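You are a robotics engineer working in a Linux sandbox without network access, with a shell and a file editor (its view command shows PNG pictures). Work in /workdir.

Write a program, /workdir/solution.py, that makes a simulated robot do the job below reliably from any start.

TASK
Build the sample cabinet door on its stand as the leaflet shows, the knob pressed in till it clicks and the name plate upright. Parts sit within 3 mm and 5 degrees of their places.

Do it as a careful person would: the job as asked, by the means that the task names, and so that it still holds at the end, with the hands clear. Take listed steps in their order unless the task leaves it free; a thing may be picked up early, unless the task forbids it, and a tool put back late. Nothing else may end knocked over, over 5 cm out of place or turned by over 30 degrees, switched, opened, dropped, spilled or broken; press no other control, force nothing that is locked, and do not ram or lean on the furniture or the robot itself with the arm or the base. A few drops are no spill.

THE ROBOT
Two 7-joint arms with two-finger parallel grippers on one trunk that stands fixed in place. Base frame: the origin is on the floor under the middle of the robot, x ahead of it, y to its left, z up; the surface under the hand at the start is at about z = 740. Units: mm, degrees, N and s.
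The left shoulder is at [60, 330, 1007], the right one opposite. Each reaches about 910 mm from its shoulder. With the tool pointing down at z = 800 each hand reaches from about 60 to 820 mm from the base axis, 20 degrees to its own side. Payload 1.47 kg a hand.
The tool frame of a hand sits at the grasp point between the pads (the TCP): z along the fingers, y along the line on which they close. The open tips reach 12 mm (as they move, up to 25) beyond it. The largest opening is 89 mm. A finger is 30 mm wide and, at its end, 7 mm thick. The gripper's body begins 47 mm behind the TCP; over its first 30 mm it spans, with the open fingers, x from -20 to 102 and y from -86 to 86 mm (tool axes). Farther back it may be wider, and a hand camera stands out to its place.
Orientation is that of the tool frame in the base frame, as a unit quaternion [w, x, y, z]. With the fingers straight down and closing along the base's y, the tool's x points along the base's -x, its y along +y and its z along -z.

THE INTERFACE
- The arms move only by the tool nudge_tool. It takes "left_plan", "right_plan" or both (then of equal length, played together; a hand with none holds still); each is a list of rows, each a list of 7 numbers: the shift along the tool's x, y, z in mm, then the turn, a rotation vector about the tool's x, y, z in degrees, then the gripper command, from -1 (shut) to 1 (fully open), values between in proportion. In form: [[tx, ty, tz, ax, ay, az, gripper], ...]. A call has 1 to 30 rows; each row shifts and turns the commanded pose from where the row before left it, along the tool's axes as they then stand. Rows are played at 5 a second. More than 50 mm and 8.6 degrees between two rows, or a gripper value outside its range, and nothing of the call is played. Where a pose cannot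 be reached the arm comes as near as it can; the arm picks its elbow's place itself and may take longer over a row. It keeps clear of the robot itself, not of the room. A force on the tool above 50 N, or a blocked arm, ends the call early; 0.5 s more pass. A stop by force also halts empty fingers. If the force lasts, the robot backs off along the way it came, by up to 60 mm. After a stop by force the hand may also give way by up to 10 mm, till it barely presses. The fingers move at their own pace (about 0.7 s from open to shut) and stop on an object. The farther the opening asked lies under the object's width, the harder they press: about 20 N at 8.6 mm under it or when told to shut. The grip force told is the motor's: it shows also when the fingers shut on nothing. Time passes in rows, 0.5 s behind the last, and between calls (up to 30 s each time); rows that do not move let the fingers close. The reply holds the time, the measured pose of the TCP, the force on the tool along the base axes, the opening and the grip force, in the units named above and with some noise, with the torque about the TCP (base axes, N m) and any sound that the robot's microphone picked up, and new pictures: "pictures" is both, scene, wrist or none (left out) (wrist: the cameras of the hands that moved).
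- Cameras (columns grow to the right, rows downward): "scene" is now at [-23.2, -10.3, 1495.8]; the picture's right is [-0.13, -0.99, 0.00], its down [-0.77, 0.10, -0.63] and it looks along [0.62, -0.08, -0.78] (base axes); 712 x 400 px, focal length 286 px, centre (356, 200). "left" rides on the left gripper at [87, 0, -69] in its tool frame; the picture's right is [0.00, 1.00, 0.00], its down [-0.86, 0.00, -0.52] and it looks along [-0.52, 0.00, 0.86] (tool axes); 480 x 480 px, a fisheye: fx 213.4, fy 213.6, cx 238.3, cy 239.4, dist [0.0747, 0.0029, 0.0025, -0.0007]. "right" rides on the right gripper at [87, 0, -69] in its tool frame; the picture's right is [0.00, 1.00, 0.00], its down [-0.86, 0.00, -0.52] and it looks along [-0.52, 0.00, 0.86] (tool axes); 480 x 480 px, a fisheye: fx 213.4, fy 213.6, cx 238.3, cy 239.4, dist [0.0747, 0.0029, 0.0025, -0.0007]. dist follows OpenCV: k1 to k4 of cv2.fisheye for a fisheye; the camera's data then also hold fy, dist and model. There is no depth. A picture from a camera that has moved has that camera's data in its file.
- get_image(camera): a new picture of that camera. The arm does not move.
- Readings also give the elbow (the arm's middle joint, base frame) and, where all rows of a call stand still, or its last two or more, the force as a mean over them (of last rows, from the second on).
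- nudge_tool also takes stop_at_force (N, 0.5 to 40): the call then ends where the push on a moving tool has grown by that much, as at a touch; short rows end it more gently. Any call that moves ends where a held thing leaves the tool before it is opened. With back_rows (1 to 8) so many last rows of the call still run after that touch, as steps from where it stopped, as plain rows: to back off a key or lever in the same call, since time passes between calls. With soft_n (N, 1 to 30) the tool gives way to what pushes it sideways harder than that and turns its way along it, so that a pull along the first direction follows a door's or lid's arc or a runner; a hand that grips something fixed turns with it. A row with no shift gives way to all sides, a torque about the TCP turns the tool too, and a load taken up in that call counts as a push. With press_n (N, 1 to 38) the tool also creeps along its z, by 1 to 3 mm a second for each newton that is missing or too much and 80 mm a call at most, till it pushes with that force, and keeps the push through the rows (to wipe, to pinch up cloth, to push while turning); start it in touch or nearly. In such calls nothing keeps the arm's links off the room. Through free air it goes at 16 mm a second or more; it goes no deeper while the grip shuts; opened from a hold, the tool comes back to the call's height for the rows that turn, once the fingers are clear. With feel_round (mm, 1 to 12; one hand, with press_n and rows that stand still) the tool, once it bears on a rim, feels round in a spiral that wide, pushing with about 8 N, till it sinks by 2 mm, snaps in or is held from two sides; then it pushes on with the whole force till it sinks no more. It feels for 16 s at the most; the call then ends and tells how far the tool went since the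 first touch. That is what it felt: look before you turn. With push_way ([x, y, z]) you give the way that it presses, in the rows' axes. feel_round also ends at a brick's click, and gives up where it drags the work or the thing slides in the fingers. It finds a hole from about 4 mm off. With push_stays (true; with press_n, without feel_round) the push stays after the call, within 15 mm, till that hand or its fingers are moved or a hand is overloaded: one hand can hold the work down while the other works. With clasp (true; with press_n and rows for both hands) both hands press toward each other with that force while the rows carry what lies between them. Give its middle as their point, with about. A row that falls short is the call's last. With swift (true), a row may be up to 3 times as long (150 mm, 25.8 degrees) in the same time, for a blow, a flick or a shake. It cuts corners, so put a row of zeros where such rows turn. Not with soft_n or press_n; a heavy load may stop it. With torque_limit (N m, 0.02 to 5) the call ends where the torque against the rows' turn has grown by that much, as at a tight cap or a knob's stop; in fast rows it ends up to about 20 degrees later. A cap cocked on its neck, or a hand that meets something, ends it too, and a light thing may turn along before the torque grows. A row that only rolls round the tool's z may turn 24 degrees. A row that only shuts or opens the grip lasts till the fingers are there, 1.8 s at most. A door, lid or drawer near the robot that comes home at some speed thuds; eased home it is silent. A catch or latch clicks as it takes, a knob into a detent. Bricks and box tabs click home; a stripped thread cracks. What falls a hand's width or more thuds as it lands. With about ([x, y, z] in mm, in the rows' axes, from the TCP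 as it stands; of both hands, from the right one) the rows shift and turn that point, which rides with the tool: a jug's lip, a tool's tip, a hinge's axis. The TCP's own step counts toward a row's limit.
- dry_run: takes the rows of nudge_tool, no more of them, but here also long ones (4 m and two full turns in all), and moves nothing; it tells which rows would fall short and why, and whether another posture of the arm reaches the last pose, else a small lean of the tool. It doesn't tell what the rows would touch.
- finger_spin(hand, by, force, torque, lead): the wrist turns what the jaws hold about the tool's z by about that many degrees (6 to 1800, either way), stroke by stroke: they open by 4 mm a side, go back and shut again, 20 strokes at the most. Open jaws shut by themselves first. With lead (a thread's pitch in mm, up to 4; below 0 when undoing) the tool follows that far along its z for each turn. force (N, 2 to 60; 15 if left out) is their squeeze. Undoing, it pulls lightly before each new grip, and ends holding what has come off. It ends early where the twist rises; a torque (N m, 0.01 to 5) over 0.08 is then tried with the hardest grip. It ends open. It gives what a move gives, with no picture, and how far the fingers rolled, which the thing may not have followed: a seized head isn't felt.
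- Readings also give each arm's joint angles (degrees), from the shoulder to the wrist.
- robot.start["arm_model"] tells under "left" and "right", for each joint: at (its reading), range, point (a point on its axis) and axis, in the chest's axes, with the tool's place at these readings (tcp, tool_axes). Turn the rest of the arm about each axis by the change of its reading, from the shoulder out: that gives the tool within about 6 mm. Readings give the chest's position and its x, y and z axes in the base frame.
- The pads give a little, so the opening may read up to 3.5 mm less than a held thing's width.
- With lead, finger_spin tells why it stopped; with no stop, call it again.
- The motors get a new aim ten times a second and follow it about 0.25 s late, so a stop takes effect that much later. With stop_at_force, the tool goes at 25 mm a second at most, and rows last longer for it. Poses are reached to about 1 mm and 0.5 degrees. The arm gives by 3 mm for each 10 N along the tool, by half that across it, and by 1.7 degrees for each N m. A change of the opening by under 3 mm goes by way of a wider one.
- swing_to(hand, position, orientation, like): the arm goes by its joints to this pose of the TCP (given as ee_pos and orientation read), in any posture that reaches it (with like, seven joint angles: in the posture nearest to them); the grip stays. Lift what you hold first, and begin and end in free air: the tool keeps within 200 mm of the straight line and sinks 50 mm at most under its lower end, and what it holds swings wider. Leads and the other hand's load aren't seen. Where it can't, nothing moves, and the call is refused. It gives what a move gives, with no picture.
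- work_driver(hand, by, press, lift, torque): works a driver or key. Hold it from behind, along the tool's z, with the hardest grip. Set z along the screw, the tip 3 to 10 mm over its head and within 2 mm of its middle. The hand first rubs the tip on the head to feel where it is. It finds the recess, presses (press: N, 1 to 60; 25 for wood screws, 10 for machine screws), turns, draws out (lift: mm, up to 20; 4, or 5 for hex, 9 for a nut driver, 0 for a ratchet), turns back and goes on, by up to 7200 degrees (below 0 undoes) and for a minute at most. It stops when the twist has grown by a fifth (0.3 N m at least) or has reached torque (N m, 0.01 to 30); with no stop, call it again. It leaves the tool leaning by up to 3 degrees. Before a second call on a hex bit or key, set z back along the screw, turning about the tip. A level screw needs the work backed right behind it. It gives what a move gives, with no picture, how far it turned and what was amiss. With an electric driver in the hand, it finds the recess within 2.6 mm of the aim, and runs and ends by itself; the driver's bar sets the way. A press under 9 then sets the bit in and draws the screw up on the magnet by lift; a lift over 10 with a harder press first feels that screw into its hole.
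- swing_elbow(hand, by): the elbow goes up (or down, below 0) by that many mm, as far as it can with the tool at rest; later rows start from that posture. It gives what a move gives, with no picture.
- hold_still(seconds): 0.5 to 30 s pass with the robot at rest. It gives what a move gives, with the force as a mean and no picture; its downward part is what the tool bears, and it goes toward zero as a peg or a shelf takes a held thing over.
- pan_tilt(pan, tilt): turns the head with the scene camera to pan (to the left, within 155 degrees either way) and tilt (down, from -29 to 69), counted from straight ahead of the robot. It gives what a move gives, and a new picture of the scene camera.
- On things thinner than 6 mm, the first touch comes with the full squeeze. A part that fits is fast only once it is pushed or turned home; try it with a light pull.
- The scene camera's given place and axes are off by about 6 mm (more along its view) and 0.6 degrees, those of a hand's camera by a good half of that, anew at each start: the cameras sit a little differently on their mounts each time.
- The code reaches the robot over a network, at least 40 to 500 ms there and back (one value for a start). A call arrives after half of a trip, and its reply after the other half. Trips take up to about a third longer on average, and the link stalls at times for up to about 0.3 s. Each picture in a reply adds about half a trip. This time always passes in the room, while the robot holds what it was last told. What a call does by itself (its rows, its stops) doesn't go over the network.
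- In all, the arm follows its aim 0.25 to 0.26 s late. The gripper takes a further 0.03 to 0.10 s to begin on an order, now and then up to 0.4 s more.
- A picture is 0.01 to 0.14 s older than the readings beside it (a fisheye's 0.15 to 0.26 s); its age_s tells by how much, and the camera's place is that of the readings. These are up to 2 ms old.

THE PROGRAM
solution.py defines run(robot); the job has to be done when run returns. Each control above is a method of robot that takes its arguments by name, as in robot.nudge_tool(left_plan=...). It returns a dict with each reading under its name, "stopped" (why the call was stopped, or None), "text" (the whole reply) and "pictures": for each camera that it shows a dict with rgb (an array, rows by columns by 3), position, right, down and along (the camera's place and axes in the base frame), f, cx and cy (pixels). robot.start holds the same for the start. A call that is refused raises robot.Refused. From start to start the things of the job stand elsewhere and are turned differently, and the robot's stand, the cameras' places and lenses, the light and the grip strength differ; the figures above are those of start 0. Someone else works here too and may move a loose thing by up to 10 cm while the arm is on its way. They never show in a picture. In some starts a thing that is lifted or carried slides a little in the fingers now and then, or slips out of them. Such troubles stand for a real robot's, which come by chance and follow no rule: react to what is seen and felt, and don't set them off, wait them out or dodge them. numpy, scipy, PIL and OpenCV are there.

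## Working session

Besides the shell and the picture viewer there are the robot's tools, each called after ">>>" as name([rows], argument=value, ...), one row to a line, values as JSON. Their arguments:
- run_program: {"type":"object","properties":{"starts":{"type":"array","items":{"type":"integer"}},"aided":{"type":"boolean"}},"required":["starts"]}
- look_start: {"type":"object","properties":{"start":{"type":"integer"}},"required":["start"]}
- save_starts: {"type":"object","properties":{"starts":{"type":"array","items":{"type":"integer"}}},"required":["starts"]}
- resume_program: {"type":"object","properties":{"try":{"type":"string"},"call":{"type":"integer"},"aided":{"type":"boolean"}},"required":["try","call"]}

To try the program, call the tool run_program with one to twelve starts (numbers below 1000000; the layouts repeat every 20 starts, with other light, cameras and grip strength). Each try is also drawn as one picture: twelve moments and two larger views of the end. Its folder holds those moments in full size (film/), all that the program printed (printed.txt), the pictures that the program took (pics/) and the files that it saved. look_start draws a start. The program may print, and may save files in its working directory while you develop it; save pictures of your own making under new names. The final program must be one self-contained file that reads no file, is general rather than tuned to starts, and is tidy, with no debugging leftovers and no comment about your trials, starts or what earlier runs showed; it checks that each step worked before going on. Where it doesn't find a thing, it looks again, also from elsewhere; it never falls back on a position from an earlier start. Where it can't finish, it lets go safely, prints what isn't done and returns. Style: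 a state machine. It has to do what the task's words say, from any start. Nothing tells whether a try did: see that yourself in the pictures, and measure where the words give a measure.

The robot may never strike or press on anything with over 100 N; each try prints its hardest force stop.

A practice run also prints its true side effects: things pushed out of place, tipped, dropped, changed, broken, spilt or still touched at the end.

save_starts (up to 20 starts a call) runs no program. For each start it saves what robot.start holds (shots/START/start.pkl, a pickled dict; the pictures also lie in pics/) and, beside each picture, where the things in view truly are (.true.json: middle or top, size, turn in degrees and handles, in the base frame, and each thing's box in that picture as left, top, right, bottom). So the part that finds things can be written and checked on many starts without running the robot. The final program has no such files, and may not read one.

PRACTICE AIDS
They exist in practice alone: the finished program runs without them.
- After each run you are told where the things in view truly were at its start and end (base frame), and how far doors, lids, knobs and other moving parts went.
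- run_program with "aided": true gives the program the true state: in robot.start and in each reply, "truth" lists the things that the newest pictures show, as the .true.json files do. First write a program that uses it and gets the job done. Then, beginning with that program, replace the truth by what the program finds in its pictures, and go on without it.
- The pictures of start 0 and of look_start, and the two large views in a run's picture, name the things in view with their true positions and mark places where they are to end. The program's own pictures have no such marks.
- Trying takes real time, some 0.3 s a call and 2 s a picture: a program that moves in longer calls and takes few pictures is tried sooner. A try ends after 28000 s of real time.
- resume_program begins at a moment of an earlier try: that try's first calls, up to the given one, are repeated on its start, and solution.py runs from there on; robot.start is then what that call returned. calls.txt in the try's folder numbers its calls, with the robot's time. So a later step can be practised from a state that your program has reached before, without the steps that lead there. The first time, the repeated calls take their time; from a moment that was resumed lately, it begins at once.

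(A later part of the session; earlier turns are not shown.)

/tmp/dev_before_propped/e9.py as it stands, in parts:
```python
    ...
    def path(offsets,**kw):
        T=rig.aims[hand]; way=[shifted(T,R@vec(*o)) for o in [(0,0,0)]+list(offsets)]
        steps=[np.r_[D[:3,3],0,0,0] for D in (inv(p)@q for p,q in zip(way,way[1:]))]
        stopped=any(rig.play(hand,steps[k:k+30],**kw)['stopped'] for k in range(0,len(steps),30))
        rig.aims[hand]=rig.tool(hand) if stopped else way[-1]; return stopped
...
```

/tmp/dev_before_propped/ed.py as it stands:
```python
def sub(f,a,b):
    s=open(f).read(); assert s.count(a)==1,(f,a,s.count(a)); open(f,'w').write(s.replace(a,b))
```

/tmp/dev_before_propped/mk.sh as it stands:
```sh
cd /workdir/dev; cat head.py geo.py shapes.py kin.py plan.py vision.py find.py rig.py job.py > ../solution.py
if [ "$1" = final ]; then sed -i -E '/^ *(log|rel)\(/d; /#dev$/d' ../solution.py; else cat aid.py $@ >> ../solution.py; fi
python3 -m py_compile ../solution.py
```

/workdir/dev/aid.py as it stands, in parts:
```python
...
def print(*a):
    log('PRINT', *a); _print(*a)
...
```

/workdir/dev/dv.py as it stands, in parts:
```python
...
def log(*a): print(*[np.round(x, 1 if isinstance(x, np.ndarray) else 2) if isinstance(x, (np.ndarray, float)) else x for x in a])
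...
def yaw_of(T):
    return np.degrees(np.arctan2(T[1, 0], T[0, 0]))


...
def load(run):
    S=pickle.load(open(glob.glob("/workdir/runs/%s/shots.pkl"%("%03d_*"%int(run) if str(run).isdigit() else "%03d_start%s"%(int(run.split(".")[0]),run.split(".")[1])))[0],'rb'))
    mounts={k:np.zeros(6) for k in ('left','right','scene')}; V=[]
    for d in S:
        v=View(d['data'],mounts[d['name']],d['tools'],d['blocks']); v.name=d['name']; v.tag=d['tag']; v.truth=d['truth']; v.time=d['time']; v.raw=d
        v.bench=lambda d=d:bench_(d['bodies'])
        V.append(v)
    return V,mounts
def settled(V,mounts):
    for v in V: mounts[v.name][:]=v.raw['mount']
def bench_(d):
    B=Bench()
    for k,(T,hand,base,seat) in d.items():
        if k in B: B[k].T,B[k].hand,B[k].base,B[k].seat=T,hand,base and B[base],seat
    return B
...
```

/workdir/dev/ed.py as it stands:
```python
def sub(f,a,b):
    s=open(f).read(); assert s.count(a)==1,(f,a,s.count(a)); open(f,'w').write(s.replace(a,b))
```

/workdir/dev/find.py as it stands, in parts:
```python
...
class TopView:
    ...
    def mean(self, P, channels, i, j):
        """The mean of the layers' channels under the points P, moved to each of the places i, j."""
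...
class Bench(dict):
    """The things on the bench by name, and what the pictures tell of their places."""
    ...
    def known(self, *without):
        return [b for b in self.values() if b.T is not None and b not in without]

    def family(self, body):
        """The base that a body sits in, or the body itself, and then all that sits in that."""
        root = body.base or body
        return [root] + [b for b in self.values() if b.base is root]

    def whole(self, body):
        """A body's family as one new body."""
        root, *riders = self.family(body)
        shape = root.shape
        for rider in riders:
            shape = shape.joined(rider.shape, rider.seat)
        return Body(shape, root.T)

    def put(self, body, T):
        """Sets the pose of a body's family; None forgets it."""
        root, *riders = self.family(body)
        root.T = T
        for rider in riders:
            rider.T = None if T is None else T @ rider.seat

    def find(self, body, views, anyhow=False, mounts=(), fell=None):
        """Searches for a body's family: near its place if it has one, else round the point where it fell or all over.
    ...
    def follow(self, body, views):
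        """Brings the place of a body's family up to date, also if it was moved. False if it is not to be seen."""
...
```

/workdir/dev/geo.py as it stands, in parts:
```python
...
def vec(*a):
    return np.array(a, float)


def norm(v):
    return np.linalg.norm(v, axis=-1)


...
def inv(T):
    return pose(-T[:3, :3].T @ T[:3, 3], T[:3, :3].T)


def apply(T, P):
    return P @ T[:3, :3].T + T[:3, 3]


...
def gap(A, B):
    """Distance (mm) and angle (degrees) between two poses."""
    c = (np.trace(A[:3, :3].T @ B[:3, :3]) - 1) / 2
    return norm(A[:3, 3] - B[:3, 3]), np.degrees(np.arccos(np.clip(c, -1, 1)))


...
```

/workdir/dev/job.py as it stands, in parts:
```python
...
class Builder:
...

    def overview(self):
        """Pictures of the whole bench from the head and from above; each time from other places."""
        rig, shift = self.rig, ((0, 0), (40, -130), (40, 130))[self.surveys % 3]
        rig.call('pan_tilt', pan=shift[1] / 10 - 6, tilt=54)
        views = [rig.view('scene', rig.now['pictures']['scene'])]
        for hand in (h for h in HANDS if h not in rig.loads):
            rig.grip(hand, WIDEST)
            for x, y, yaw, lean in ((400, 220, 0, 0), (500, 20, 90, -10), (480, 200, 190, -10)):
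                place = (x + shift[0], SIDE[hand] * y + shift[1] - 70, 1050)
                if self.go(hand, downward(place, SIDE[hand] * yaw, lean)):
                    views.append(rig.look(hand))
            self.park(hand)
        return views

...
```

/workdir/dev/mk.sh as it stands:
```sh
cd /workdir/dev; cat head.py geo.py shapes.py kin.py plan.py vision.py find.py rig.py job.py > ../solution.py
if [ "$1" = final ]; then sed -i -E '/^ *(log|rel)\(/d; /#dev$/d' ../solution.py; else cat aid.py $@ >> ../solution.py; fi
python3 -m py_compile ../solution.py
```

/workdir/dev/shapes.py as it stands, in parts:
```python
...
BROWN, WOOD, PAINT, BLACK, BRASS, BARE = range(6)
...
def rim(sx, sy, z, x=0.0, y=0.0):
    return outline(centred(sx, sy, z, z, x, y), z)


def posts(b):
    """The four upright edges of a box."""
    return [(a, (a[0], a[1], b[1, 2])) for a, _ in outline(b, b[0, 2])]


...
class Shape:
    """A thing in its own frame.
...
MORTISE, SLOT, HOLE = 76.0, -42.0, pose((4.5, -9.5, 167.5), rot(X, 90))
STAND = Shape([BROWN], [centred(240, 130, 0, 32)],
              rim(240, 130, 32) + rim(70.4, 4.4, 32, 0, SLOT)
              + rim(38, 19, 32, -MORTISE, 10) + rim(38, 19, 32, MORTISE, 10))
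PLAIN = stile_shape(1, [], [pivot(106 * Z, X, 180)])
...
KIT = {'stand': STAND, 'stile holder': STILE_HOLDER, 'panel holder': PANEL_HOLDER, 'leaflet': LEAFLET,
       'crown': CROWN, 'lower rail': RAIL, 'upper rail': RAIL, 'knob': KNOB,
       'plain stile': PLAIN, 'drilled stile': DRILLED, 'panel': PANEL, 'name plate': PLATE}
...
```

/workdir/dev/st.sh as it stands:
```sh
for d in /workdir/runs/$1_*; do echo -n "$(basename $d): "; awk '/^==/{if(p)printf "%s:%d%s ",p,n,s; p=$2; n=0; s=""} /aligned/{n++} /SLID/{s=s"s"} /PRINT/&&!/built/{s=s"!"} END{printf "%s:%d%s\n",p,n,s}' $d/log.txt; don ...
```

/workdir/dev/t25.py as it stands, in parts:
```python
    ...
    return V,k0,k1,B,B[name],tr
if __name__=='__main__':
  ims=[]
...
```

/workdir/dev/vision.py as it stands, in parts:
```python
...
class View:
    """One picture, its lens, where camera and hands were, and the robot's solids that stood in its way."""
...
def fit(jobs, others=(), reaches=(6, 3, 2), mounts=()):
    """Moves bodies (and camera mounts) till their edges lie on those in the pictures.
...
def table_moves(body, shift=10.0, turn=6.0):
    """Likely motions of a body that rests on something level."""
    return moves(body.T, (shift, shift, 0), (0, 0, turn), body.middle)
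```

View /workdir/v.png

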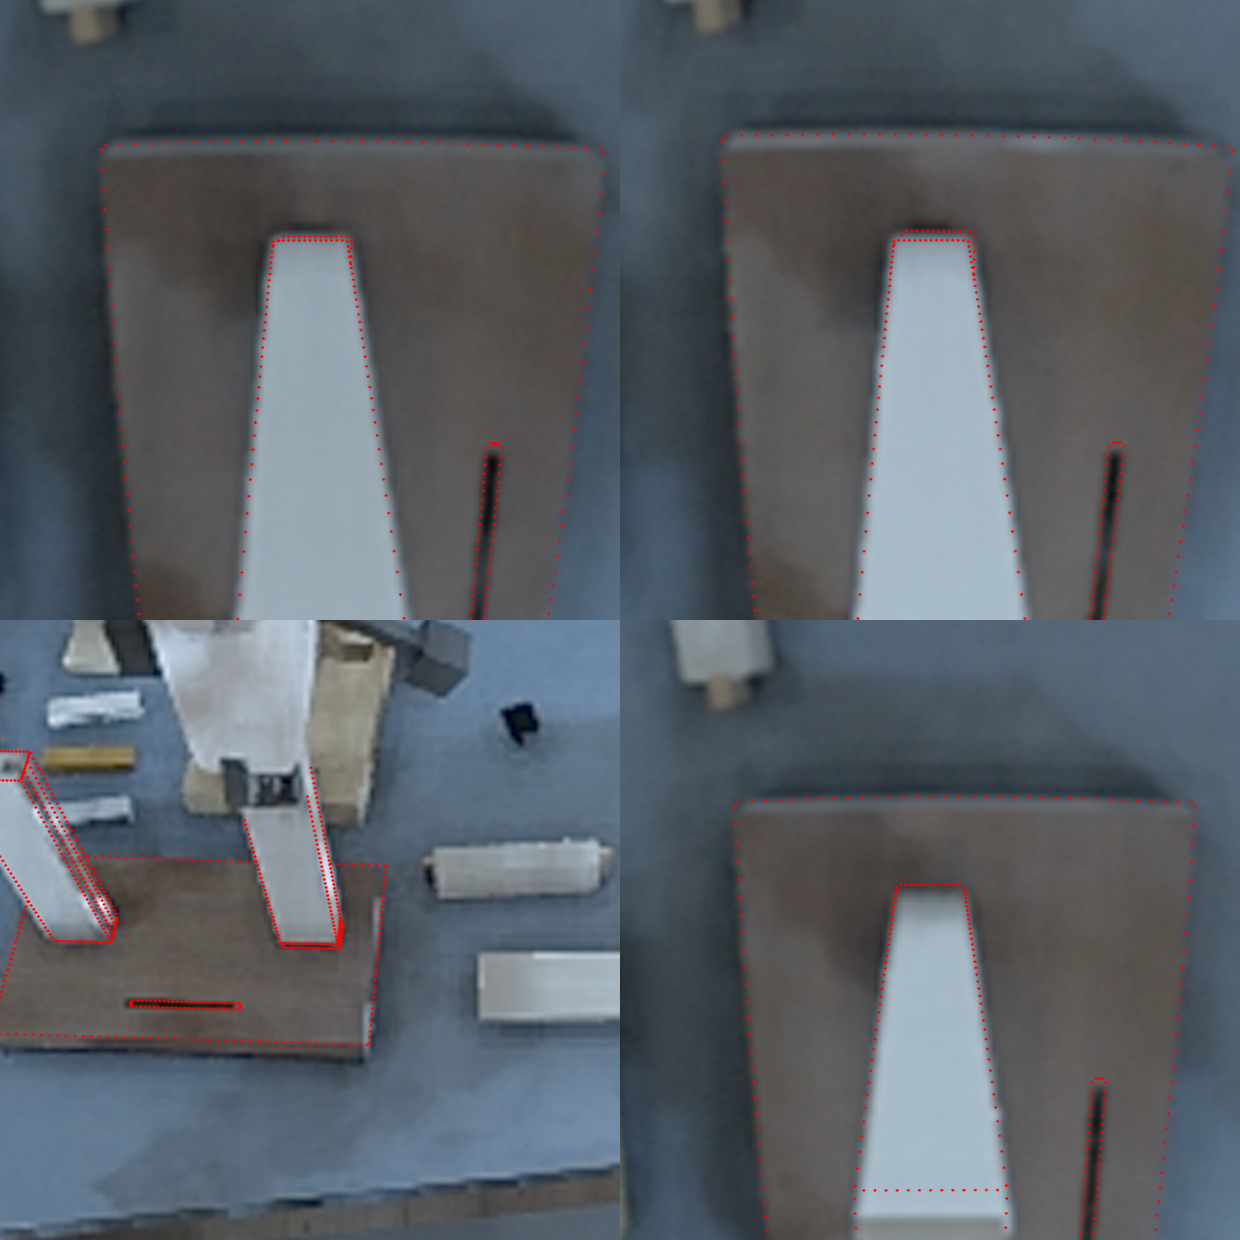

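```bash
cd /workdir/dev; cat > t34.py <<'E'
# stand fits at the stiles' joints, against where the stile really went in; cached cases
from dv import *
import re
def cases():
    if os.path.exists('c34.pkl'): return pickle.load(open('c34.pkl','rb'))
    out=[]
    for d in sorted(glob.glob('/workdir/runs/02[468]_*')+glob.glob('/workdir/runs/03[078]_*')):
        run='%d.%s'%(int(d.split('/')[-1][:3]),d.split('start')[-1]); S=pickle.load(open(d+'/shots.pkl','rb')); part=None
        for l in open(d+'/log.txt'):
            if l.startswith('=='): part=next(n for n in KIT if l[3:].startswith(n)); ks=[]; n=0; done=False
            elif l.strip().startswith('#') and part: ks.append(int(l.split()[0][1:]))
            elif 'aligned' in l: n+=1
            elif l.strip().startswith('on [') and not done and 'stile' in part:
                done=True; off=np.array(l.split('[')[1].split(']')[0].split(),float)
                al=[k for k in ks if 'align' in S[k]['tag'] and S[k]['name']!='scene'][:2]; nxt=S[ks[-1]+1]
                for k in al+[al[1]+1]: S[k].pop('model',None)
                out.append(dict(run=run,part=part,n=n,off=off,views=[S[k] for k in al],scene=S[al[1]+1],last=nxt['bodies']['stand'][0]))
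    pickle.dump(out,open('c34.pkl','wb')); return out
def mkview(d):
    return View(d['data'],d['mount'],d['tools'],d['blocks'])
def trial(c,shape,scene=False):
    T=c['views'][0]['bodies']['stand'][0]
    for k,d in enumerate(c['views']):
        B=bench_((c['views']+[c['scene']])[min(k+1,2)]['bodies']); B['stand'].shape=shape; B.put(B['stand'],T)
        B.follow(B['stand'],[mkview(d)]); T=B['stand'].T
    seat=vec(MORTISE*(1 if 'dri' in c['part'] else -1),10,10)
    return (apply(inv(T)@c['last'],seat+c['off']*(1,1,0))-seat)[:2]
if __name__=='__main__':
    C=cases(); top=list(STAND.lines); b=STAND.boxes[0]
    models={'now':STAND,'foot':Shape([BROWN],[b],top+rim(240,130,0.2)),'wire':Shape([BROWN],[b],top+rim(240,130,0.2)+posts(b))}
    R={k:[] for k in models}
    for c in C:
        for k,s in models.items(): R[k].append(trial(c,s))
        if max(norm(r[-1]) for r in R.values())>2: print(c['run'],c['part'][:5],c['n'],c['off'][:2],*[r[-1].round(1) for r in R.values()],flush=True)
    for k,r in R.items():
        r=np.array(r); dr=np.array(['dri' in c['part'] for c in C]); print(k,len(r),'rms',np.sqrt((r**2).mean(0)),'mean plain',r[~dr].mean(0),'drilled',r[dr].mean(0),'>2:',(norm(r)>2).sum(),'max',norm(r).max().round(1))
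E
time python3 t34.py
```

```text
Still running in the background as job /tmp/bash_jobs.1000/de4e6bf37602 (pid 10003).
```

```bash
cat /tmp/bash_jobs.1000/de4e6bf37602/stdout /tmp/bash_jobs.1000/de4e6bf37602/stderr; cat /tmp/bash_jobs.1000/de4e6bf37602/rc; ps aux | grep t34 | head -3; ls -la /workdir/dev/c34.pkl
```

```text
30.55 plain 129 [2.7 0.7] [2.5 1. ] [2.5 1. ] [2.5 1. ]
30.59 plain 1 [ 1.4 -1.6] [ 1.4 -1.6] [ 0.4 -1.6] [ 0.3 -1.6]
38.61 drill 49 [-4.8 -0.4] [-4.6 -0.4] [-0.1 -0.4] [-0.1 -0.4]
38.71 plain 5 [-2.   0.6] [-2.   0.6] [-2.   0.6] [-2.   0.6]
now 84 rms [0.92 0.73] mean plain [-0.05  0.27] drilled [-0.04  0.14] >2: 4 max 4.6
foot 84 rms [0.75 0.73] mean plain [-0.12  0.28] drilled [0.14 0.14] >2: 2 max 2.7
wire 84 rms [0.74 0.73] mean plain [-0.12  0.28] drilled [0.13 0.14] >2: 2 max 2.7

real	28m50.072s
user	27m50.245s
sys	0m5.734s
0
agent    10266  0.0  0.0   4320  2676 ?        S    08:01   0:00 grep t34
-rw-r--r-- 1 agent agent 189870991 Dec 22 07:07 /workdir/dev/c34.pkl
```

```bash
cd /workdir/dev; cat > t35.py <<'E'
# stand with and without its foot rim: first survey and door checks
from dv import *
old=STAND; new=Shape([BROWN],[old.boxes[0]],list(old.lines)+rim(240,130,0.2))
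for run in sys.argv[1:]:
    V,m=load(run); o=run
    k1=next(k for k,v in enumerate(V) if 'overview' not in v.tag)
    for s in (old,new):
        B=Bench(); B['stand'].shape=s; ok=B.find(B['stand'],V[:k1],mounts=list(m.values())); o+=' | %.2f %.0f %s'%(B.last.support,B.last.evidence,B['stand'].T[:2,3].round(1))
    settled(V,m); ks=[k for k,v in enumerate(V) if 'align' in v.tag and v.name!='scene'][5::2]; r=[]
    for k in ks:
        q=[]
        for s in (old,new):
            B=V[k].bench(); B['stand'].shape=s; w=B.whole(B['stand']); fit([(w,[V[k]],table_moves(w,3,2))],B.known(*B.family(B['stand']))); q.append(w)
        r.append('%.2f/%.2f/%.1f'%(q[0].support,q[1].support,gap(q[0].T,q[1].T)[0]))
    print(o,*r,flush=True)
E
export OMP_NUM_THREADS=1; (timeout 500 python3 t35.py 38.60 38.61 38.62 38.63 38.64 38.65 > a.txt 2>&1 & timeout 500 python3 t35.py 38.66 38.67 38.68 38.69 38.70 38.71 > b.txt 2>&1; wait); cat a.txt b.txt; python3 - <<'E'
from dv import *
V,m=load('38.63')
for k in (61,62,63,64,65): T=V[k].bench()['crown'].T; print(k,V[k].tag,T[:3,3],round(yaw_of(T),1))
E
```

```text
38.60 | 0.85 516 [ 575.2 -126. ] | 0.81 581 [ 575.3 -125.9] 0.79/0.79/0.0 0.77/0.77/0.0 0.71/0.71/0.0 0.68/0.68/0.0 0.75/0.71/0.1 0.73/0.64/0.4
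38.61 | 0.75 367 [347.9 146.2] | 0.67 347 [347.9 146.4] 0.66/0.58/0.0 0.67/0.59/0.0 0.77/0.77/0.0 0.70/0.70/0.0 0.60/0.60/0.0 0.60/0.60/0.0 0.67/0.64/0.2 0.60/0.52/0.4
38.62 | 0.86 550 [498.1 -82.1] | 0.82 585 [498.2 -82.1] 0.79/0.79/0.0 0.76/0.76/0.0 0.75/0.75/0.0 0.70/0.70/0.0 0.70/0.67/0.1 0.71/0.63/0.6
38.63 | 0.75 423 [ 477.9 -128.6] | 0.69 413 [ 478.  -128.3] 0.80/0.80/0.0 0.77/0.77/0.0 0.59/0.59/0.0 0.77/0.77/0.0 0.70/0.66/0.0 0.78/0.70/0.2
38.64 | 0.83 517 [ 530.7 -161.5] | 0.78 542 [ 530.7 -161.6] 0.76/0.76/0.0 0.70/0.70/0.0 0.73/0.73/0.0 0.75/0.75/0.0 0.64/0.62/0.1 0.69/0.60/0.1
38.65 | 0.75 421 [ 525.1 -121.7] | 0.76 511 [ 525.2 -121.7] 0.66/0.66/0.0 0.70/0.70/0.0 0.67/0.67/0.0 0.69/0.69/0.0 0.71/0.66/0.0 0.64/0.55/0.0
38.66 | 0.81 502 [530.7 -37.4] | 0.78 529 [530.6 -37.4] 0.66/0.66/0.0 0.71/0.71/0.0 0.71/0.71/0.0 0.79/0.79/0.0 0.69/0.69/0.0 0.64/0.62/0.0 0.64/0.56/0.3
38.67 | 0.80 475 [541.4 -93.1] | 0.76 492 [541.3 -93. ] 0.76/0.76/0.0 0.78/0.78/0.0 0.71/0.71/0.0 0.68/0.68/0.0 0.58/0.58/0.0 0.71/0.61/0.1
38.68 | 0.85 544 [523.2 -32.4] | 0.78 533 [523.2 -32.5] 0.79/0.79/0.0 0.73/0.73/0.0 0.69/0.69/0.0 0.66/0.66/0.0 0.71/0.67/0.1 0.71/0.61/0.1
38.69 | 0.87 547 [ 539.2 -228.1] | 0.84 584 [ 539.2 -228.1] 0.84/0.84/0.0 0.76/0.76/0.0 0.73/0.73/0.0 0.74/0.74/0.0 0.79/0.77/0.1 0.69/0.58/0.0
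38.70 | 0.84 532 [ 468.5 -124.4] | 0.78 550 [ 468.5 -124.2] 0.82/0.82/0.0 0.78/0.78/0.0 0.71/0.71/0.0 0.70/0.70/0.0 0.66/0.65/0.0 0.65/0.58/0.3
38.71 | 0.85 528 [ 538.6 -180.9] | 0.79 523 [ 538.6 -180.9] 0.84/0.84/0.0 0.76/0.76/0.0 0.76/0.76/0.0 0.73/0.73/0.0 0.66/0.66/0.6 0.68/0.63/0.4
61 verify [ 273.54 -170.82  740.  ] -74.2
62 reach/check_part [ 273.54 -170.82  740.  ] -74.2
63 recover/close_ups [ 271.69 -171.45  740.  ] -74.0
64 recover/close_ups [ 271.69 -171.45  740.  ] -74.0
65 reach/check_part [ 264.65 -232.49  740.  ] -78.0
```

```bash
cd /workdir/dev; python3 - <<'E'
from ed import sub
sub('shapes.py','''              rim(240, 130, 32) + rim(70.4, 4.4, 32, 0, SLOT)
''','''              rim(240, 130, 32) + rim(240, 130, 0.2) + rim(70.4, 4.4, 32, 0, SLOT)
''')
E
rm c34.pkl; sh mk.sh; df -h /workdir | tail -1
```

```text
/dev/vda        252G  9.0G   73G  12% /
```

>>> run_program(starts=[72,73,74,75,76,77,78,79,81,92,95,98], aided=false)

```text
start 72: the program ran to its end; ended at 1576 s after 844 calls; force stops 0; side effects: none; picture: runs/039_start72/film.png
truly, at the start (base frame, mm): sample stand middle [517.0, -122.0, 756.0], turned 97.0 degrees; plain stile middle [586.0, 60.0, 854.0], turned -89.0 degrees; drilled stile middle [532.0, 125.0, 854.0], turned -89.0 degrees; door rail middle [349.0, -259.0, 759.0], turned -55.0 degrees; door rail middle [368.0, -73.0, 759.0], turned -83.0 degrees; door panel middle [579.0, -359.0, 814.0], turned -98.0 degrees; crown moulding middle [251.0, -55.0, 751.0], turned 93.0 degrees; name plate middle [505.0, -349.0, 773.0], turned -98.0 degrees; square knob middle [687.0, 132.0, 758.0], turned -77.0 degrees; slate strip middle [476.0, 237.0, 746.0], turned -87.0 degrees; panel holder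 middle [544.0, -354.0, 754.0], turned -98.0 degrees; stile holder middle [528.0, 92.0, 755.0], turned -89.0 degrees; amber strip middle [526.0, 237.0, 746.0], turned -94.0 degrees; pearl strip middle [576.0, 237.0, 746.0], turned -88.0 degrees; black strip middle [491.0, 377.0, 746.0], turned -88.0 degrees; wick cup middle [516.0, -486.0, 769.0], turned -90.0 degrees
truly, at the end (base frame, mm): sample stand middle [516.0, -122.0, 756.0], turned 97.0 degrees; plain stile middle [516.0, -199.0, 856.0], turned 98.0 degrees; drilled stile middle [497.0, -48.0, 856.0], turned 97.0 degrees; door rail middle [506.0, -123.0, 791.0], turned -83.0 degrees; door rail middle [507.0, -124.0, 943.0], turned -83.0 degrees; door panel middle [507.0, -124.0, 867.0], turned -83.0 degrees; crown moulding middle [507.0, -123.0, 964.0], turned 98.0 degrees; square knob middle [513.0, -41.0, 917.0], turned 16.0 degrees; wick cup middle [516.0, -486.0, 769.0], turned -90.0 degrees; black strip middle [491.0, 377.0, 746.0], turned -88.0 degrees
upper rail: the right hand lost its load
knob: the part does not go in
The door is built.

start 73: the program ran to its end; ended at 1106 s after 516 calls; force stops 0; side effects: none; picture: runs/039_start73/film.png
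truly, at the start (base frame, mm): sample stand middle [473.0, -120.0, 756.0], turned -89.0 degrees; plain stile middle [535.0, 75.0, 854.0], turned -80.0 degrees; drilled stile middle [471.0, 130.0, 854.0], turned -80.0 degrees; door rail middle [303.0, -219.0, 759.0], turned 87.0 degrees; door rail middle [360.0, -103.0, 759.0], turned -82.0 degrees; door panel middle [453.0, -340.0, 814.0], turned -90.0 degrees; crown moulding middle [237.0, -157.0, 751.0], turned -96.0 degrees; name plate middle [378.0, -340.0, 773.0], turned -90.0 degrees; square knob middle [611.0, -155.0, 758.0], turned -146.0 degrees; stile holder middle [472.0, 97.0, 755.0], turned -80.0 degrees; slate strip middle [476.0, 237.0, 746.0], turned -87.0 degrees; amber strip middle [526.0, 237.0, 746.0], turned -94.0 degrees; pearl strip middle [576.0, 237.0, 746.0], turned -88.0 degrees; panel holder middle [418.0, -340.0, 754.0], turned -90.0 degrees; square stone tile middle [641.0, 237.0, 746.0], turned -96.0 degrees; black strip middle [491.0, 377.0, 746.0], turned -88.0 degrees
truly, at the end (base frame, mm): sample stand middle [473.0, -120.0, 756.0], turned -89.0 degrees; plain stile middle [481.0, -44.0, 856.0], turned -88.0 degrees; drilled stile middle [484.0, -196.0, 856.0], turned -89.0 degrees; door rail middle [483.0, -120.0, 791.0], turned 91.0 degrees; door rail middle [483.0, -120.0, 943.0], turned -89.0 degrees; door panel middle [483.0, -119.0, 867.0], turned -89.0 degrees; crown moulding middle [483.0, -120.0, 964.0], turned -89.0 degrees; name plate middle [431.0, -122.0, 775.0], turned -89.0 degrees; square knob middle [467.0, -202.0, 917.0], turned -89.0 degrees; panel holder middle [418.0, -340.0, 754.0], turned -90.0 degrees; wick cup middle [516.0, -486.0, 769.0], turned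 -90.0 degrees; black strip middle [491.0, 377.0, 746.0], turned -88.0 degrees
drilled stile: the part sticks in its joint
The door is built.

start 74: the program ran to its end; ended at 912 s after 441 calls; force stops 0; side effects: none; picture: runs/039_start74/film.png
truly, at the start (base frame, mm): sample stand middle [566.0, -27.0, 756.0], turned -82.0 degrees; plain stile middle [659.0, 175.0, 854.0], turned -81.0 degrees; drilled stile middle [596.0, 232.0, 854.0], turned -81.0 degrees; door rail middle [361.0, -59.0, 759.0], turned -100.0 degrees; door rail middle [417.0, 16.0, 759.0], turned -89.0 degrees; door panel middle [629.0, -263.0, 814.0], turned -94.0 degrees; crown moulding middle [283.0, -109.0, 751.0], turned -89.0 degrees; name plate middle [554.0, -258.0, 773.0], turned -94.0 degrees; square knob middle [485.0, 180.0, 750.0], turned -169.0 degrees; amber strip middle [576.0, 337.0, 746.0], turned -94.0 degrees; slate strip middle [526.0, 337.0, 746.0], turned -87.0 degrees; pearl strip middle [626.0, 337.0, 746.0], turned -88.0 degrees; stile holder middle [597.0, 199.0, 755.0], turned -81.0 degrees; square stone tile middle [691.0, 337.0, 746.0], turned -96.0 degrees; black strip middle [541.0, 477.0, 746.0], turned -88.0 degrees; copper strip middle [601.0, 477.0, 746.0], turned -89.0 degrees
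truly, at the end (base frame, mm): sample stand middle [566.0, -27.0, 756.0], turned -82.0 degrees; plain stile middle [565.0, 50.0, 856.0], turned -82.0 degrees; drilled stile middle [586.0, -101.0, 856.0], turned -83.0 degrees; door rail middle [576.0, -25.0, 791.0], turned -82.0 degrees; door rail middle [576.0, -25.0, 943.0], turned -82.0 degrees; door panel middle [576.0, -25.0, 867.0], turned -82.0 degrees; crown moulding middle [576.0, -25.0, 964.0], turned 98.0 degrees; name plate middle [524.0, -32.0, 775.0], turned -82.0 degrees; square knob middle [570.0, -108.0, 917.0], turned -68.0 degrees
The door is built.

start 75: the program ran to its end; ended at 1033 s after 512 calls; force stops 0; side effects: none; picture: runs/039_start75/film.png
truly, at the start (base frame, mm): sample stand middle [616.0, -82.0, 756.0], turned 175.0 degrees; plain stile middle [698.0, 70.0, 854.0], turned -95.0 degrees; drilled stile middle [651.0, 140.0, 854.0], turned -95.0 degrees; door rail middle [416.0, -127.0, 759.0], turned -92.0 degrees; door rail middle [459.0, -61.0, 759.0], turned -86.0 degrees; door panel middle [593.0, -340.0, 814.0], turned -116.0 degrees; crown moulding middle [347.0, -184.0, 751.0], turned -82.0 degrees; name plate middle [526.0, -307.0, 773.0], turned -116.0 degrees; square knob middle [395.0, 55.0, 758.0], turned 125.0 degrees; panel holder middle [562.0, -325.0, 754.0], turned -116.0 degrees; slate strip middle [576.0, 237.0, 746.0], turned -87.0 degrees; stile holder middle [643.0, 108.0, 755.0], turned -95.0 degrees; amber strip middle [626.0, 237.0, 746.0], turned -94.0 degrees
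truly, at the end (base frame, mm): sample stand middle [623.0, -86.0, 756.0], turned 177.0 degrees; plain stile middle [698.0, -100.0, 856.0], turned 177.0 degrees; drilled stile middle [546.0, -92.0, 856.0], turned 177.0 degrees; door rail middle [623.0, -96.0, 791.0], turned 177.0 degrees; door rail middle [623.0, -96.0, 943.0], turned -3.0 degrees; door panel middle [623.0, -96.0, 867.0], turned 177.0 degrees; crown moulding middle [623.0, -96.0, 964.0], turned -3.0 degrees; square knob middle [542.0, -75.0, 917.0], turned -3.0 degrees
panel: the right hand lost its load
upper rail: the fingers met something
upper rail: the stand has been moved
The door is built.

start 76: the program ran to its end; ended at 987 s after 554 calls; force stops 0; side effects: none; picture: runs/039_start76/film.png
truly, at the start (base frame, mm): sample stand middle [552.0, -166.0, 756.0], turned -92.0 degrees; plain stile middle [623.0, 22.0, 854.0], turned -83.0 degrees; drilled stile middle [563.0, 81.0, 854.0], turned -83.0 degrees; door rail middle [377.0, -410.0, 759.0], turned 120.0 degrees; door rail middle [449.0, -112.0, 759.0], turned -82.0 degrees; door panel middle [606.0, -405.0, 814.0], turned -100.0 degrees; crown moulding middle [344.0, -51.0, 751.0], turned -103.0 degrees; name plate middle [532.0, -393.0, 773.0], turned -100.0 degrees; square knob middle [665.0, -154.0, 758.0], turned -108.0 degrees; stile holder middle [562.0, 48.0, 755.0], turned -83.0 degrees; slate strip middle [526.0, 187.0, 746.0], turned -87.0 degrees; amber strip middle [576.0, 187.0, 746.0], turned -94.0 degrees; pearl strip middle [626.0, 187.0, 746.0], turned -88.0 degrees
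truly, at the end (base frame, mm): sample stand middle [552.0, -166.0, 756.0], turned -92.0 degrees; plain stile middle [564.0, -90.0, 856.0], turned -92.0 degrees; drilled stile middle [559.0, -242.0, 856.0], turned -92.0 degrees; door rail middle [562.0, -166.0, 791.0], turned 88.0 degrees; door rail middle [562.0, -166.0, 943.0], turned -92.0 degrees; door panel middle [562.0, -165.0, 867.0], turned -92.0 degrees; crown moulding middle [562.0, -166.0, 964.0], turned -92.0 degrees; name plate middle [509.0, -165.0, 775.0], turned -92.0 degrees; square knob middle [542.0, -246.0, 917.0], turned -92.0 degrees
The door is built.

start 77: the program ran to its end; ended at 882 s after 498 calls; force stops 0; side effects: none; picture: runs/039_start77/film.png
truly, at the start (base frame, mm): sample stand middle [554.0, -172.0, 756.0], turned -93.0 degrees; plain stile middle [632.0, 9.0, 854.0], turned -100.0 degrees; drilled stile middle [591.0, 83.0, 854.0], turned -100.0 degrees; door rail middle [405.0, -363.0, 759.0], turned -6.0 degrees; door rail middle [411.0, -106.0, 759.0], turned -67.0 degrees; door panel middle [608.0, -386.0, 814.0], turned -91.0 degrees; crown moulding middle [313.0, -63.0, 751.0], turned -101.0 degrees; name plate middle [533.0, -386.0, 773.0], turned -91.0 degrees; square knob middle [420.0, 78.0, 758.0], turned -47.0 degrees; slate strip middle [526.0, 187.0, 746.0], turned -87.0 degrees; stile holder middle [581.0, 51.0, 755.0], turned -100.0 degrees; amber strip middle [576.0, 187.0, 746.0], turned -94.0 degrees; black strip middle [541.0, 327.0, 746.0], turned -88.0 degrees; pearl strip middle [626.0, 187.0, 746.0], turned -88.0 degrees
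truly, at the end (base frame, mm): sample stand middle [554.0, -172.0, 756.0], turned -93.0 degrees; plain stile middle [567.0, -96.0, 856.0], turned -92.0 degrees; drilled stile middle [561.0, -248.0, 856.0], turned -93.0 degrees; door rail middle [564.0, -172.0, 791.0], turned 87.0 degrees; door rail middle [564.0, -171.0, 943.0], turned -92.0 degrees; door panel middle [564.0, -171.0, 867.0], turned -93.0 degrees; crown moulding middle [564.0, -172.0, 964.0], turned -93.0 degrees; name plate middle [512.0, -170.0, 775.0], turned -93.0 degrees; square knob middle [543.0, -252.0, 917.0], turned 87.0 degrees
The door is built.

start 78: the program ran to its end; ended at 1182 s after 561 calls; force stops 0; side effects: none; picture: runs/039_start78/film.png
truly, at the start (base frame, mm): sample stand middle [471.0, -213.0, 756.0], turned -95.0 degrees; plain stile middle [552.0, -38.0, 854.0], turned -96.0 degrees; drilled stile middle [507.0, 33.0, 854.0], turned -96.0 degrees; door rail middle [331.0, -249.0, 759.0], turned -90.0 degrees; door rail middle [369.0, -208.0, 759.0], turned -90.0 degrees; door panel middle [547.0, -436.0, 814.0], turned -73.0 degrees; crown moulding middle [232.0, -140.0, 751.0], turned 92.0 degrees; name plate middle [475.0, -458.0, 773.0], turned -73.0 degrees; square knob middle [575.0, -189.0, 758.0], turned -174.0 degrees; panel holder middle [513.0, -446.0, 754.0], turned -73.0 degrees; stile holder middle [498.0, 1.0, 755.0], turned -96.0 degrees; wick cup middle [516.0, -586.0, 769.0], turned -90.0 degrees; slate strip middle [476.0, 137.0, 746.0], turned -87.0 degrees; basil pot middle [621.0, -586.0, 791.0], turned -90.0 degrees; amber strip middle [526.0, 137.0, 746.0], turned -94.0 degrees; wick cup middle [516.0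, -668.0, 769.0], turned -90.0 degrees
truly, at the end (base frame, mm): sample stand middle [471.0, -213.0, 756.0], turned -95.0 degrees; plain stile middle [487.0, -138.0, 856.0], turned -95.0 degrees; drilled stile middle [475.0, -290.0, 856.0], turned -95.0 degrees; door rail middle [481.0, -214.0, 791.0], turned 85.0 degrees; door rail middle [481.0, -213.0, 943.0], turned -95.0 degrees; door panel middle [481.0, -215.0, 867.0], turned -95.0 degrees; crown moulding middle [482.0, -214.0, 965.0], turned 85.0 degrees; name plate middle [475.0, -458.0, 773.0], turned -73.0 degrees; square knob middle [622.0, -192.0, 750.0], turned -88.0 degrees; panel holder middle [513.0, -446.0, 754.0], turned -73.0 degrees
knob: the part is not where it was
knob: the fingers did not shut on the part
knob: the fingers did not shut on the part
knob: the fingers did not shut on the part
knob: the fingers did not shut on the part
knob: the fingers did not shut on the part
knob: the fingers did not shut on the part
knob: the fingers did not shut on the part
knob: the fingers did not shut on the part
Not done: knob, name plate

start 79: the program ran to its end; ended at 1059 s after 537 calls; force stops 0; side effects: none; picture: runs/039_start79/film.png
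truly, at the start (base frame, mm): sample stand middle [515.0, -90.0, 756.0], turned 95.0 degrees; plain stile middle [459.0, 104.0, 854.0], turned -82.0 degrees; drilled stile middle [398.0, 163.0, 854.0], turned -82.0 degrees; door rail middle [399.0, -330.0, 759.0], turned 122.0 degrees; door rail middle [371.0, -43.0, 759.0], turned -85.0 degrees; door panel middle [593.0, -316.0, 814.0], turned -96.0 degrees; crown moulding middle [268.0, -150.0, 751.0], turned -97.0 degrees; name plate middle [518.0, -308.0, 773.0], turned -96.0 degrees; square knob middle [460.0, 238.0, 750.0], turned 147.0 degrees; slate strip middle [477.0, 288.0, 746.0], turned -86.0 degrees; amber strip middle [526.0, 287.0, 746.0], turned -94.0 degrees; pearl strip middle [576.0, 287.0, 746.0], turned -88.0 degrees; stile holder middle [397.0, 129.0, 755.0], turned -82.0 degrees; square stone tile middle [641.0, 287.0, 746.0], turned -96.0 degrees; black strip middle [491.0, 427.0, 746.0], turned -88.0 degrees; copper strip middle [551.0, 427.0, 746.0], turned -89.0 degrees
truly, at the end (base frame, mm): sample stand middle [515.0, -90.0, 756.0], turned 95.0 degrees; plain stile middle [512.0, -166.0, 856.0], turned 95.0 degrees; drilled stile middle [498.0, -14.0, 856.0], turned 95.0 degrees; door rail middle [505.0, -90.0, 791.0], turned 95.0 degrees; door rail middle [505.0, -90.0, 943.0], turned -85.0 degrees; door panel middle [505.0, -90.0, 867.0], turned -85.0 degrees; crown moulding middle [505.0, -90.0, 964.0], turned -85.0 degrees; name plate middle [557.0, -85.0, 775.0], turned 95.0 degrees; wick cup middle [516.0, -436.0, 769.0], turned -90.0 degrees; black strip middle [491.0, 427.0, 746.0], turned -88.0 degrees; wick cup middle [516.0, -518.0, 769.0], turned -90.0 degrees
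knob: the fingers met something
knob: the left hand lost its load
The door is built.

start 81: the program ran to its end; ended at 897 s after 486 calls; force stops 0; side effects: none; picture: runs/039_start81/film.png
truly, at the start (base frame, mm): sample stand middle [348.0, 147.0, 756.0], turned -98.0 degrees; plain stile middle [595.0, 36.0, 854.0], turned -102.0 degrees; drilled stile middle [556.0, 111.0, 854.0], turned -102.0 degrees; door rail middle [300.0, -314.0, 759.0], turned 0.0 degrees; door rail middle [390.0, -75.0, 759.0], turned -92.0 degrees; door panel middle [578.0, -307.0, 814.0], turned -108.0 degrees; crown moulding middle [295.0, -149.0, 751.0], turned -95.0 degrees; name plate middle [507.0, -284.0, 773.0], turned -108.0 degrees; square knob middle [512.0, -92.0, 758.0], turned 103.0 degrees; slate strip middle [476.0, 237.0, 746.0], turned -87.0 degrees; amber strip middle [526.0, 237.0, 746.0], turned -94.0 degrees; pearl strip middle [576.0, 237.0, 746.0], turned -88.0 degrees; black strip middle [491.0, 377.0, 746.0], turned -88.0 degrees; stile holder middle [545.0, 80.0, 755.0], turned -102.0 degrees; copper strip middle [551.0, 377.0, 746.0], turned -89.0 degrees; square stone tile middle [641.0, 237.0, 746.0], turned -96.0 degrees
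truly, at the end (base frame, mm): sample stand middle [348.0, 147.0, 756.0], turned -98.0 degrees; plain stile middle [368.0, 221.0, 856.0], turned -98.0 degrees; drilled stile middle [347.0, 70.0, 856.0], turned -98.0 degrees; door rail middle [358.0, 146.0, 791.0], turned -98.0 degrees; door rail middle [358.0, 146.0, 943.0], turned -98.0 degrees; door panel middle [358.0, 146.0, 867.0], turned -98.0 degrees; crown moulding middle [358.0, 145.0, 964.0], turned -97.0 degrees; name plate middle [306.0, 153.0, 775.0], turned -98.0 degrees; square knob middle [330.0, 67.0, 917.0], turned -94.0 degrees; wick cup middle [516.0, -486.0, 769.0], turned -90.0 degrees; black strip middle [491.0, 377.0, 746.0], turned -88.0 degrees
The door is built.

start 92: the program ran to its end; ended at 1260 s after 715 calls; force stops 0; side effects: none; picture: runs/039_start92/film.png
truly, at the start (base frame, mm): sample stand middle [517.0, -122.0, 756.0], turned 97.0 degrees; plain stile middle [586.0, 60.0, 854.0], turned -89.0 degrees; drilled stile middle [532.0, 125.0, 854.0], turned -89.0 degrees; door rail middle [349.0, -259.0, 759.0], turned -55.0 degrees; door rail middle [368.0, -73.0, 759.0], turned -83.0 degrees; door panel middle [579.0, -359.0, 814.0], turned -98.0 degrees; crown moulding middle [251.0, -55.0, 751.0], turned 93.0 degrees; name plate middle [505.0, -349.0, 773.0], turned -98.0 degrees; square knob middle [687.0, 132.0, 758.0], turned -77.0 degrees; slate strip middle [476.0, 237.0, 746.0], turned -87.0 degrees; stile holder middle [528.0, 92.0, 755.0], turned -89.0 degrees; amber strip middle [526.0, 237.0, 746.0], turned -94.0 degrees; panel holder middle [544.0, -354.0, 754.0], turned -98.0 degrees; pearl strip middle [576.0, 237.0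, 746.0], turned -88.0 degrees; black strip middle [491.0, 377.0, 746.0], turned -88.0 degrees; leaflet middle [764.0, -209.0, 873.0], turned -89.0 degrees
truly, at the end (base frame, mm): sample stand middle [516.0, -122.0, 756.0], turned 97.0 degrees; plain stile middle [517.0, -199.0, 856.0], turned 98.0 degrees; drilled stile middle [497.0, -48.0, 856.0], turned 97.0 degrees; door rail middle [506.0, -123.0, 791.0], turned -83.0 degrees; door rail middle [507.0, -124.0, 943.0], turned -82.0 degrees; door panel middle [506.0, -123.0, 867.0], turned -83.0 degrees; crown moulding middle [507.0, -123.0, 964.0], turned 97.0 degrees; name plate middle [558.0, -116.0, 775.0], turned 98.0 degrees; wick cup middle [516.0, -486.0, 769.0], turned -90.0 degrees; black strip middle [491.0, 377.0, 746.0], turned -88.0 degrees
lower rail: the right hand lost its load
The door is built.

start 95: the program ran to its end; ended at 942 s after 484 calls; force stops 0; side effects: none; picture: runs/039_start95/film.png
truly, at the start (base frame, mm): sample stand middle [616.0, -82.0, 756.0], turned 175.0 degrees; plain stile middle [698.0, 70.0, 854.0], turned -95.0 degrees; drilled stile middle [651.0, 140.0, 854.0], turned -95.0 degrees; door rail middle [416.0, -127.0, 759.0], turned -92.0 degrees; door rail middle [459.0, -61.0, 759.0], turned -86.0 degrees; door panel middle [593.0, -340.0, 814.0], turned -116.0 degrees; crown moulding middle [347.0, -184.0, 751.0], turned -82.0 degrees; name plate middle [526.0, -307.0, 773.0], turned -116.0 degrees; square knob middle [395.0, 55.0, 758.0], turned 125.0 degrees; panel holder middle [562.0, -325.0, 754.0], turned -116.0 degrees; slate strip middle [576.0, 237.0, 746.0], turned -87.0 degrees; stile holder middle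 [643.0, 108.0, 755.0], turned -95.0 degrees; amber strip middle [626.0, 237.0, 746.0], turned -94.0 degrees; wick cup middle [616.0, -486.0, 769.0], turned -90.0 degrees; pearl strip middle [676.0, 237.0, 746.0], turned -88.0 degrees; black strip middle [591.0, 377.0, 746.0], turned -88.0 degrees
truly, at the end (base frame, mm): sample stand middle [616.0, -82.0, 756.0], turned 175.0 degrees; plain stile middle [691.0, -99.0, 856.0], turned 175.0 degrees; drilled stile middle [539.0, -85.0, 856.0], turned 175.0 degrees; door rail middle [615.0, -92.0, 791.0], turned 175.0 degrees; door rail middle [616.0, -92.0, 943.0], turned -5.0 degrees; door panel middle [616.0, -92.0, 867.0], turned 175.0 degrees; crown moulding middle [615.0, -92.0, 964.0], turned -5.0 degrees; name plate middle [619.0, -40.0, 775.0], turned 175.0 degrees; square knob middle [536.0, -68.0, 917.0], turned -5.0 degrees
The door is built.

start 98: the program ran to its end; ended at 877 s after 453 calls; force stops 0; side effects: none; picture: runs/039_start98/film.png
truly, at the start (base frame, mm): sample stand middle [471.0, -213.0, 756.0], turned -95.0 degrees; plain stile middle [552.0, -38.0, 854.0], turned -96.0 degrees; drilled stile middle [507.0, 33.0, 854.0], turned -96.0 degrees; door rail middle [331.0, -249.0, 759.0], turned -90.0 degrees; door rail middle [369.0, -208.0, 759.0], turned -90.0 degrees; door panel middle [547.0, -436.0, 814.0], turned -73.0 degrees; crown moulding middle [232.0, -140.0, 751.0], turned 92.0 degrees; name plate middle [475.0, -458.0, 773.0], turned -73.0 degrees; square knob middle [575.0, -189.0, 758.0], turned -174.0 degrees; stile holder middle [498.0, 1.0, 755.0], turned -96.0 degrees; amber strip middle [526.0, 137.0, 746.0], turned -94.0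 degrees; slate strip middle [476.0, 137.0, 746.0], turned -87.0 degrees; pearl strip middle [576.0, 137.0, 746.0], turned -88.0 degrees; square stone tile middle [641.0, 137.0, 746.0], turned -96.0 degrees; panel holder middle [513.0, -446.0, 754.0], turned -73.0 degrees; black strip middle [491.0, 277.0, 746.0], turned -88.0 degrees
truly, at the end (base frame, mm): sample stand middle [471.0, -213.0, 756.0], turned -95.0 degrees; plain stile middle [487.0, -138.0, 856.0], turned -94.0 degrees; drilled stile middle [475.0, -290.0, 856.0], turned -95.0 degrees; door rail middle [482.0, -214.0, 791.0], turned 85.0 degrees; door rail middle [481.0, -214.0, 943.0], turned -94.0 degrees; door panel middle [481.0, -215.0, 867.0], turned -95.0 degrees; crown moulding middle [481.0, -214.0, 964.0], turned 85.0 degrees; name plate middle [430.0, -210.0, 775.0], turned -95.0 degrees; square knob middle [457.0, -293.0, 917.0], turned -95.0 degrees; panel holder middle [513.0, -446.0, 754.0], turned -73.0 degrees
The door is built.
```

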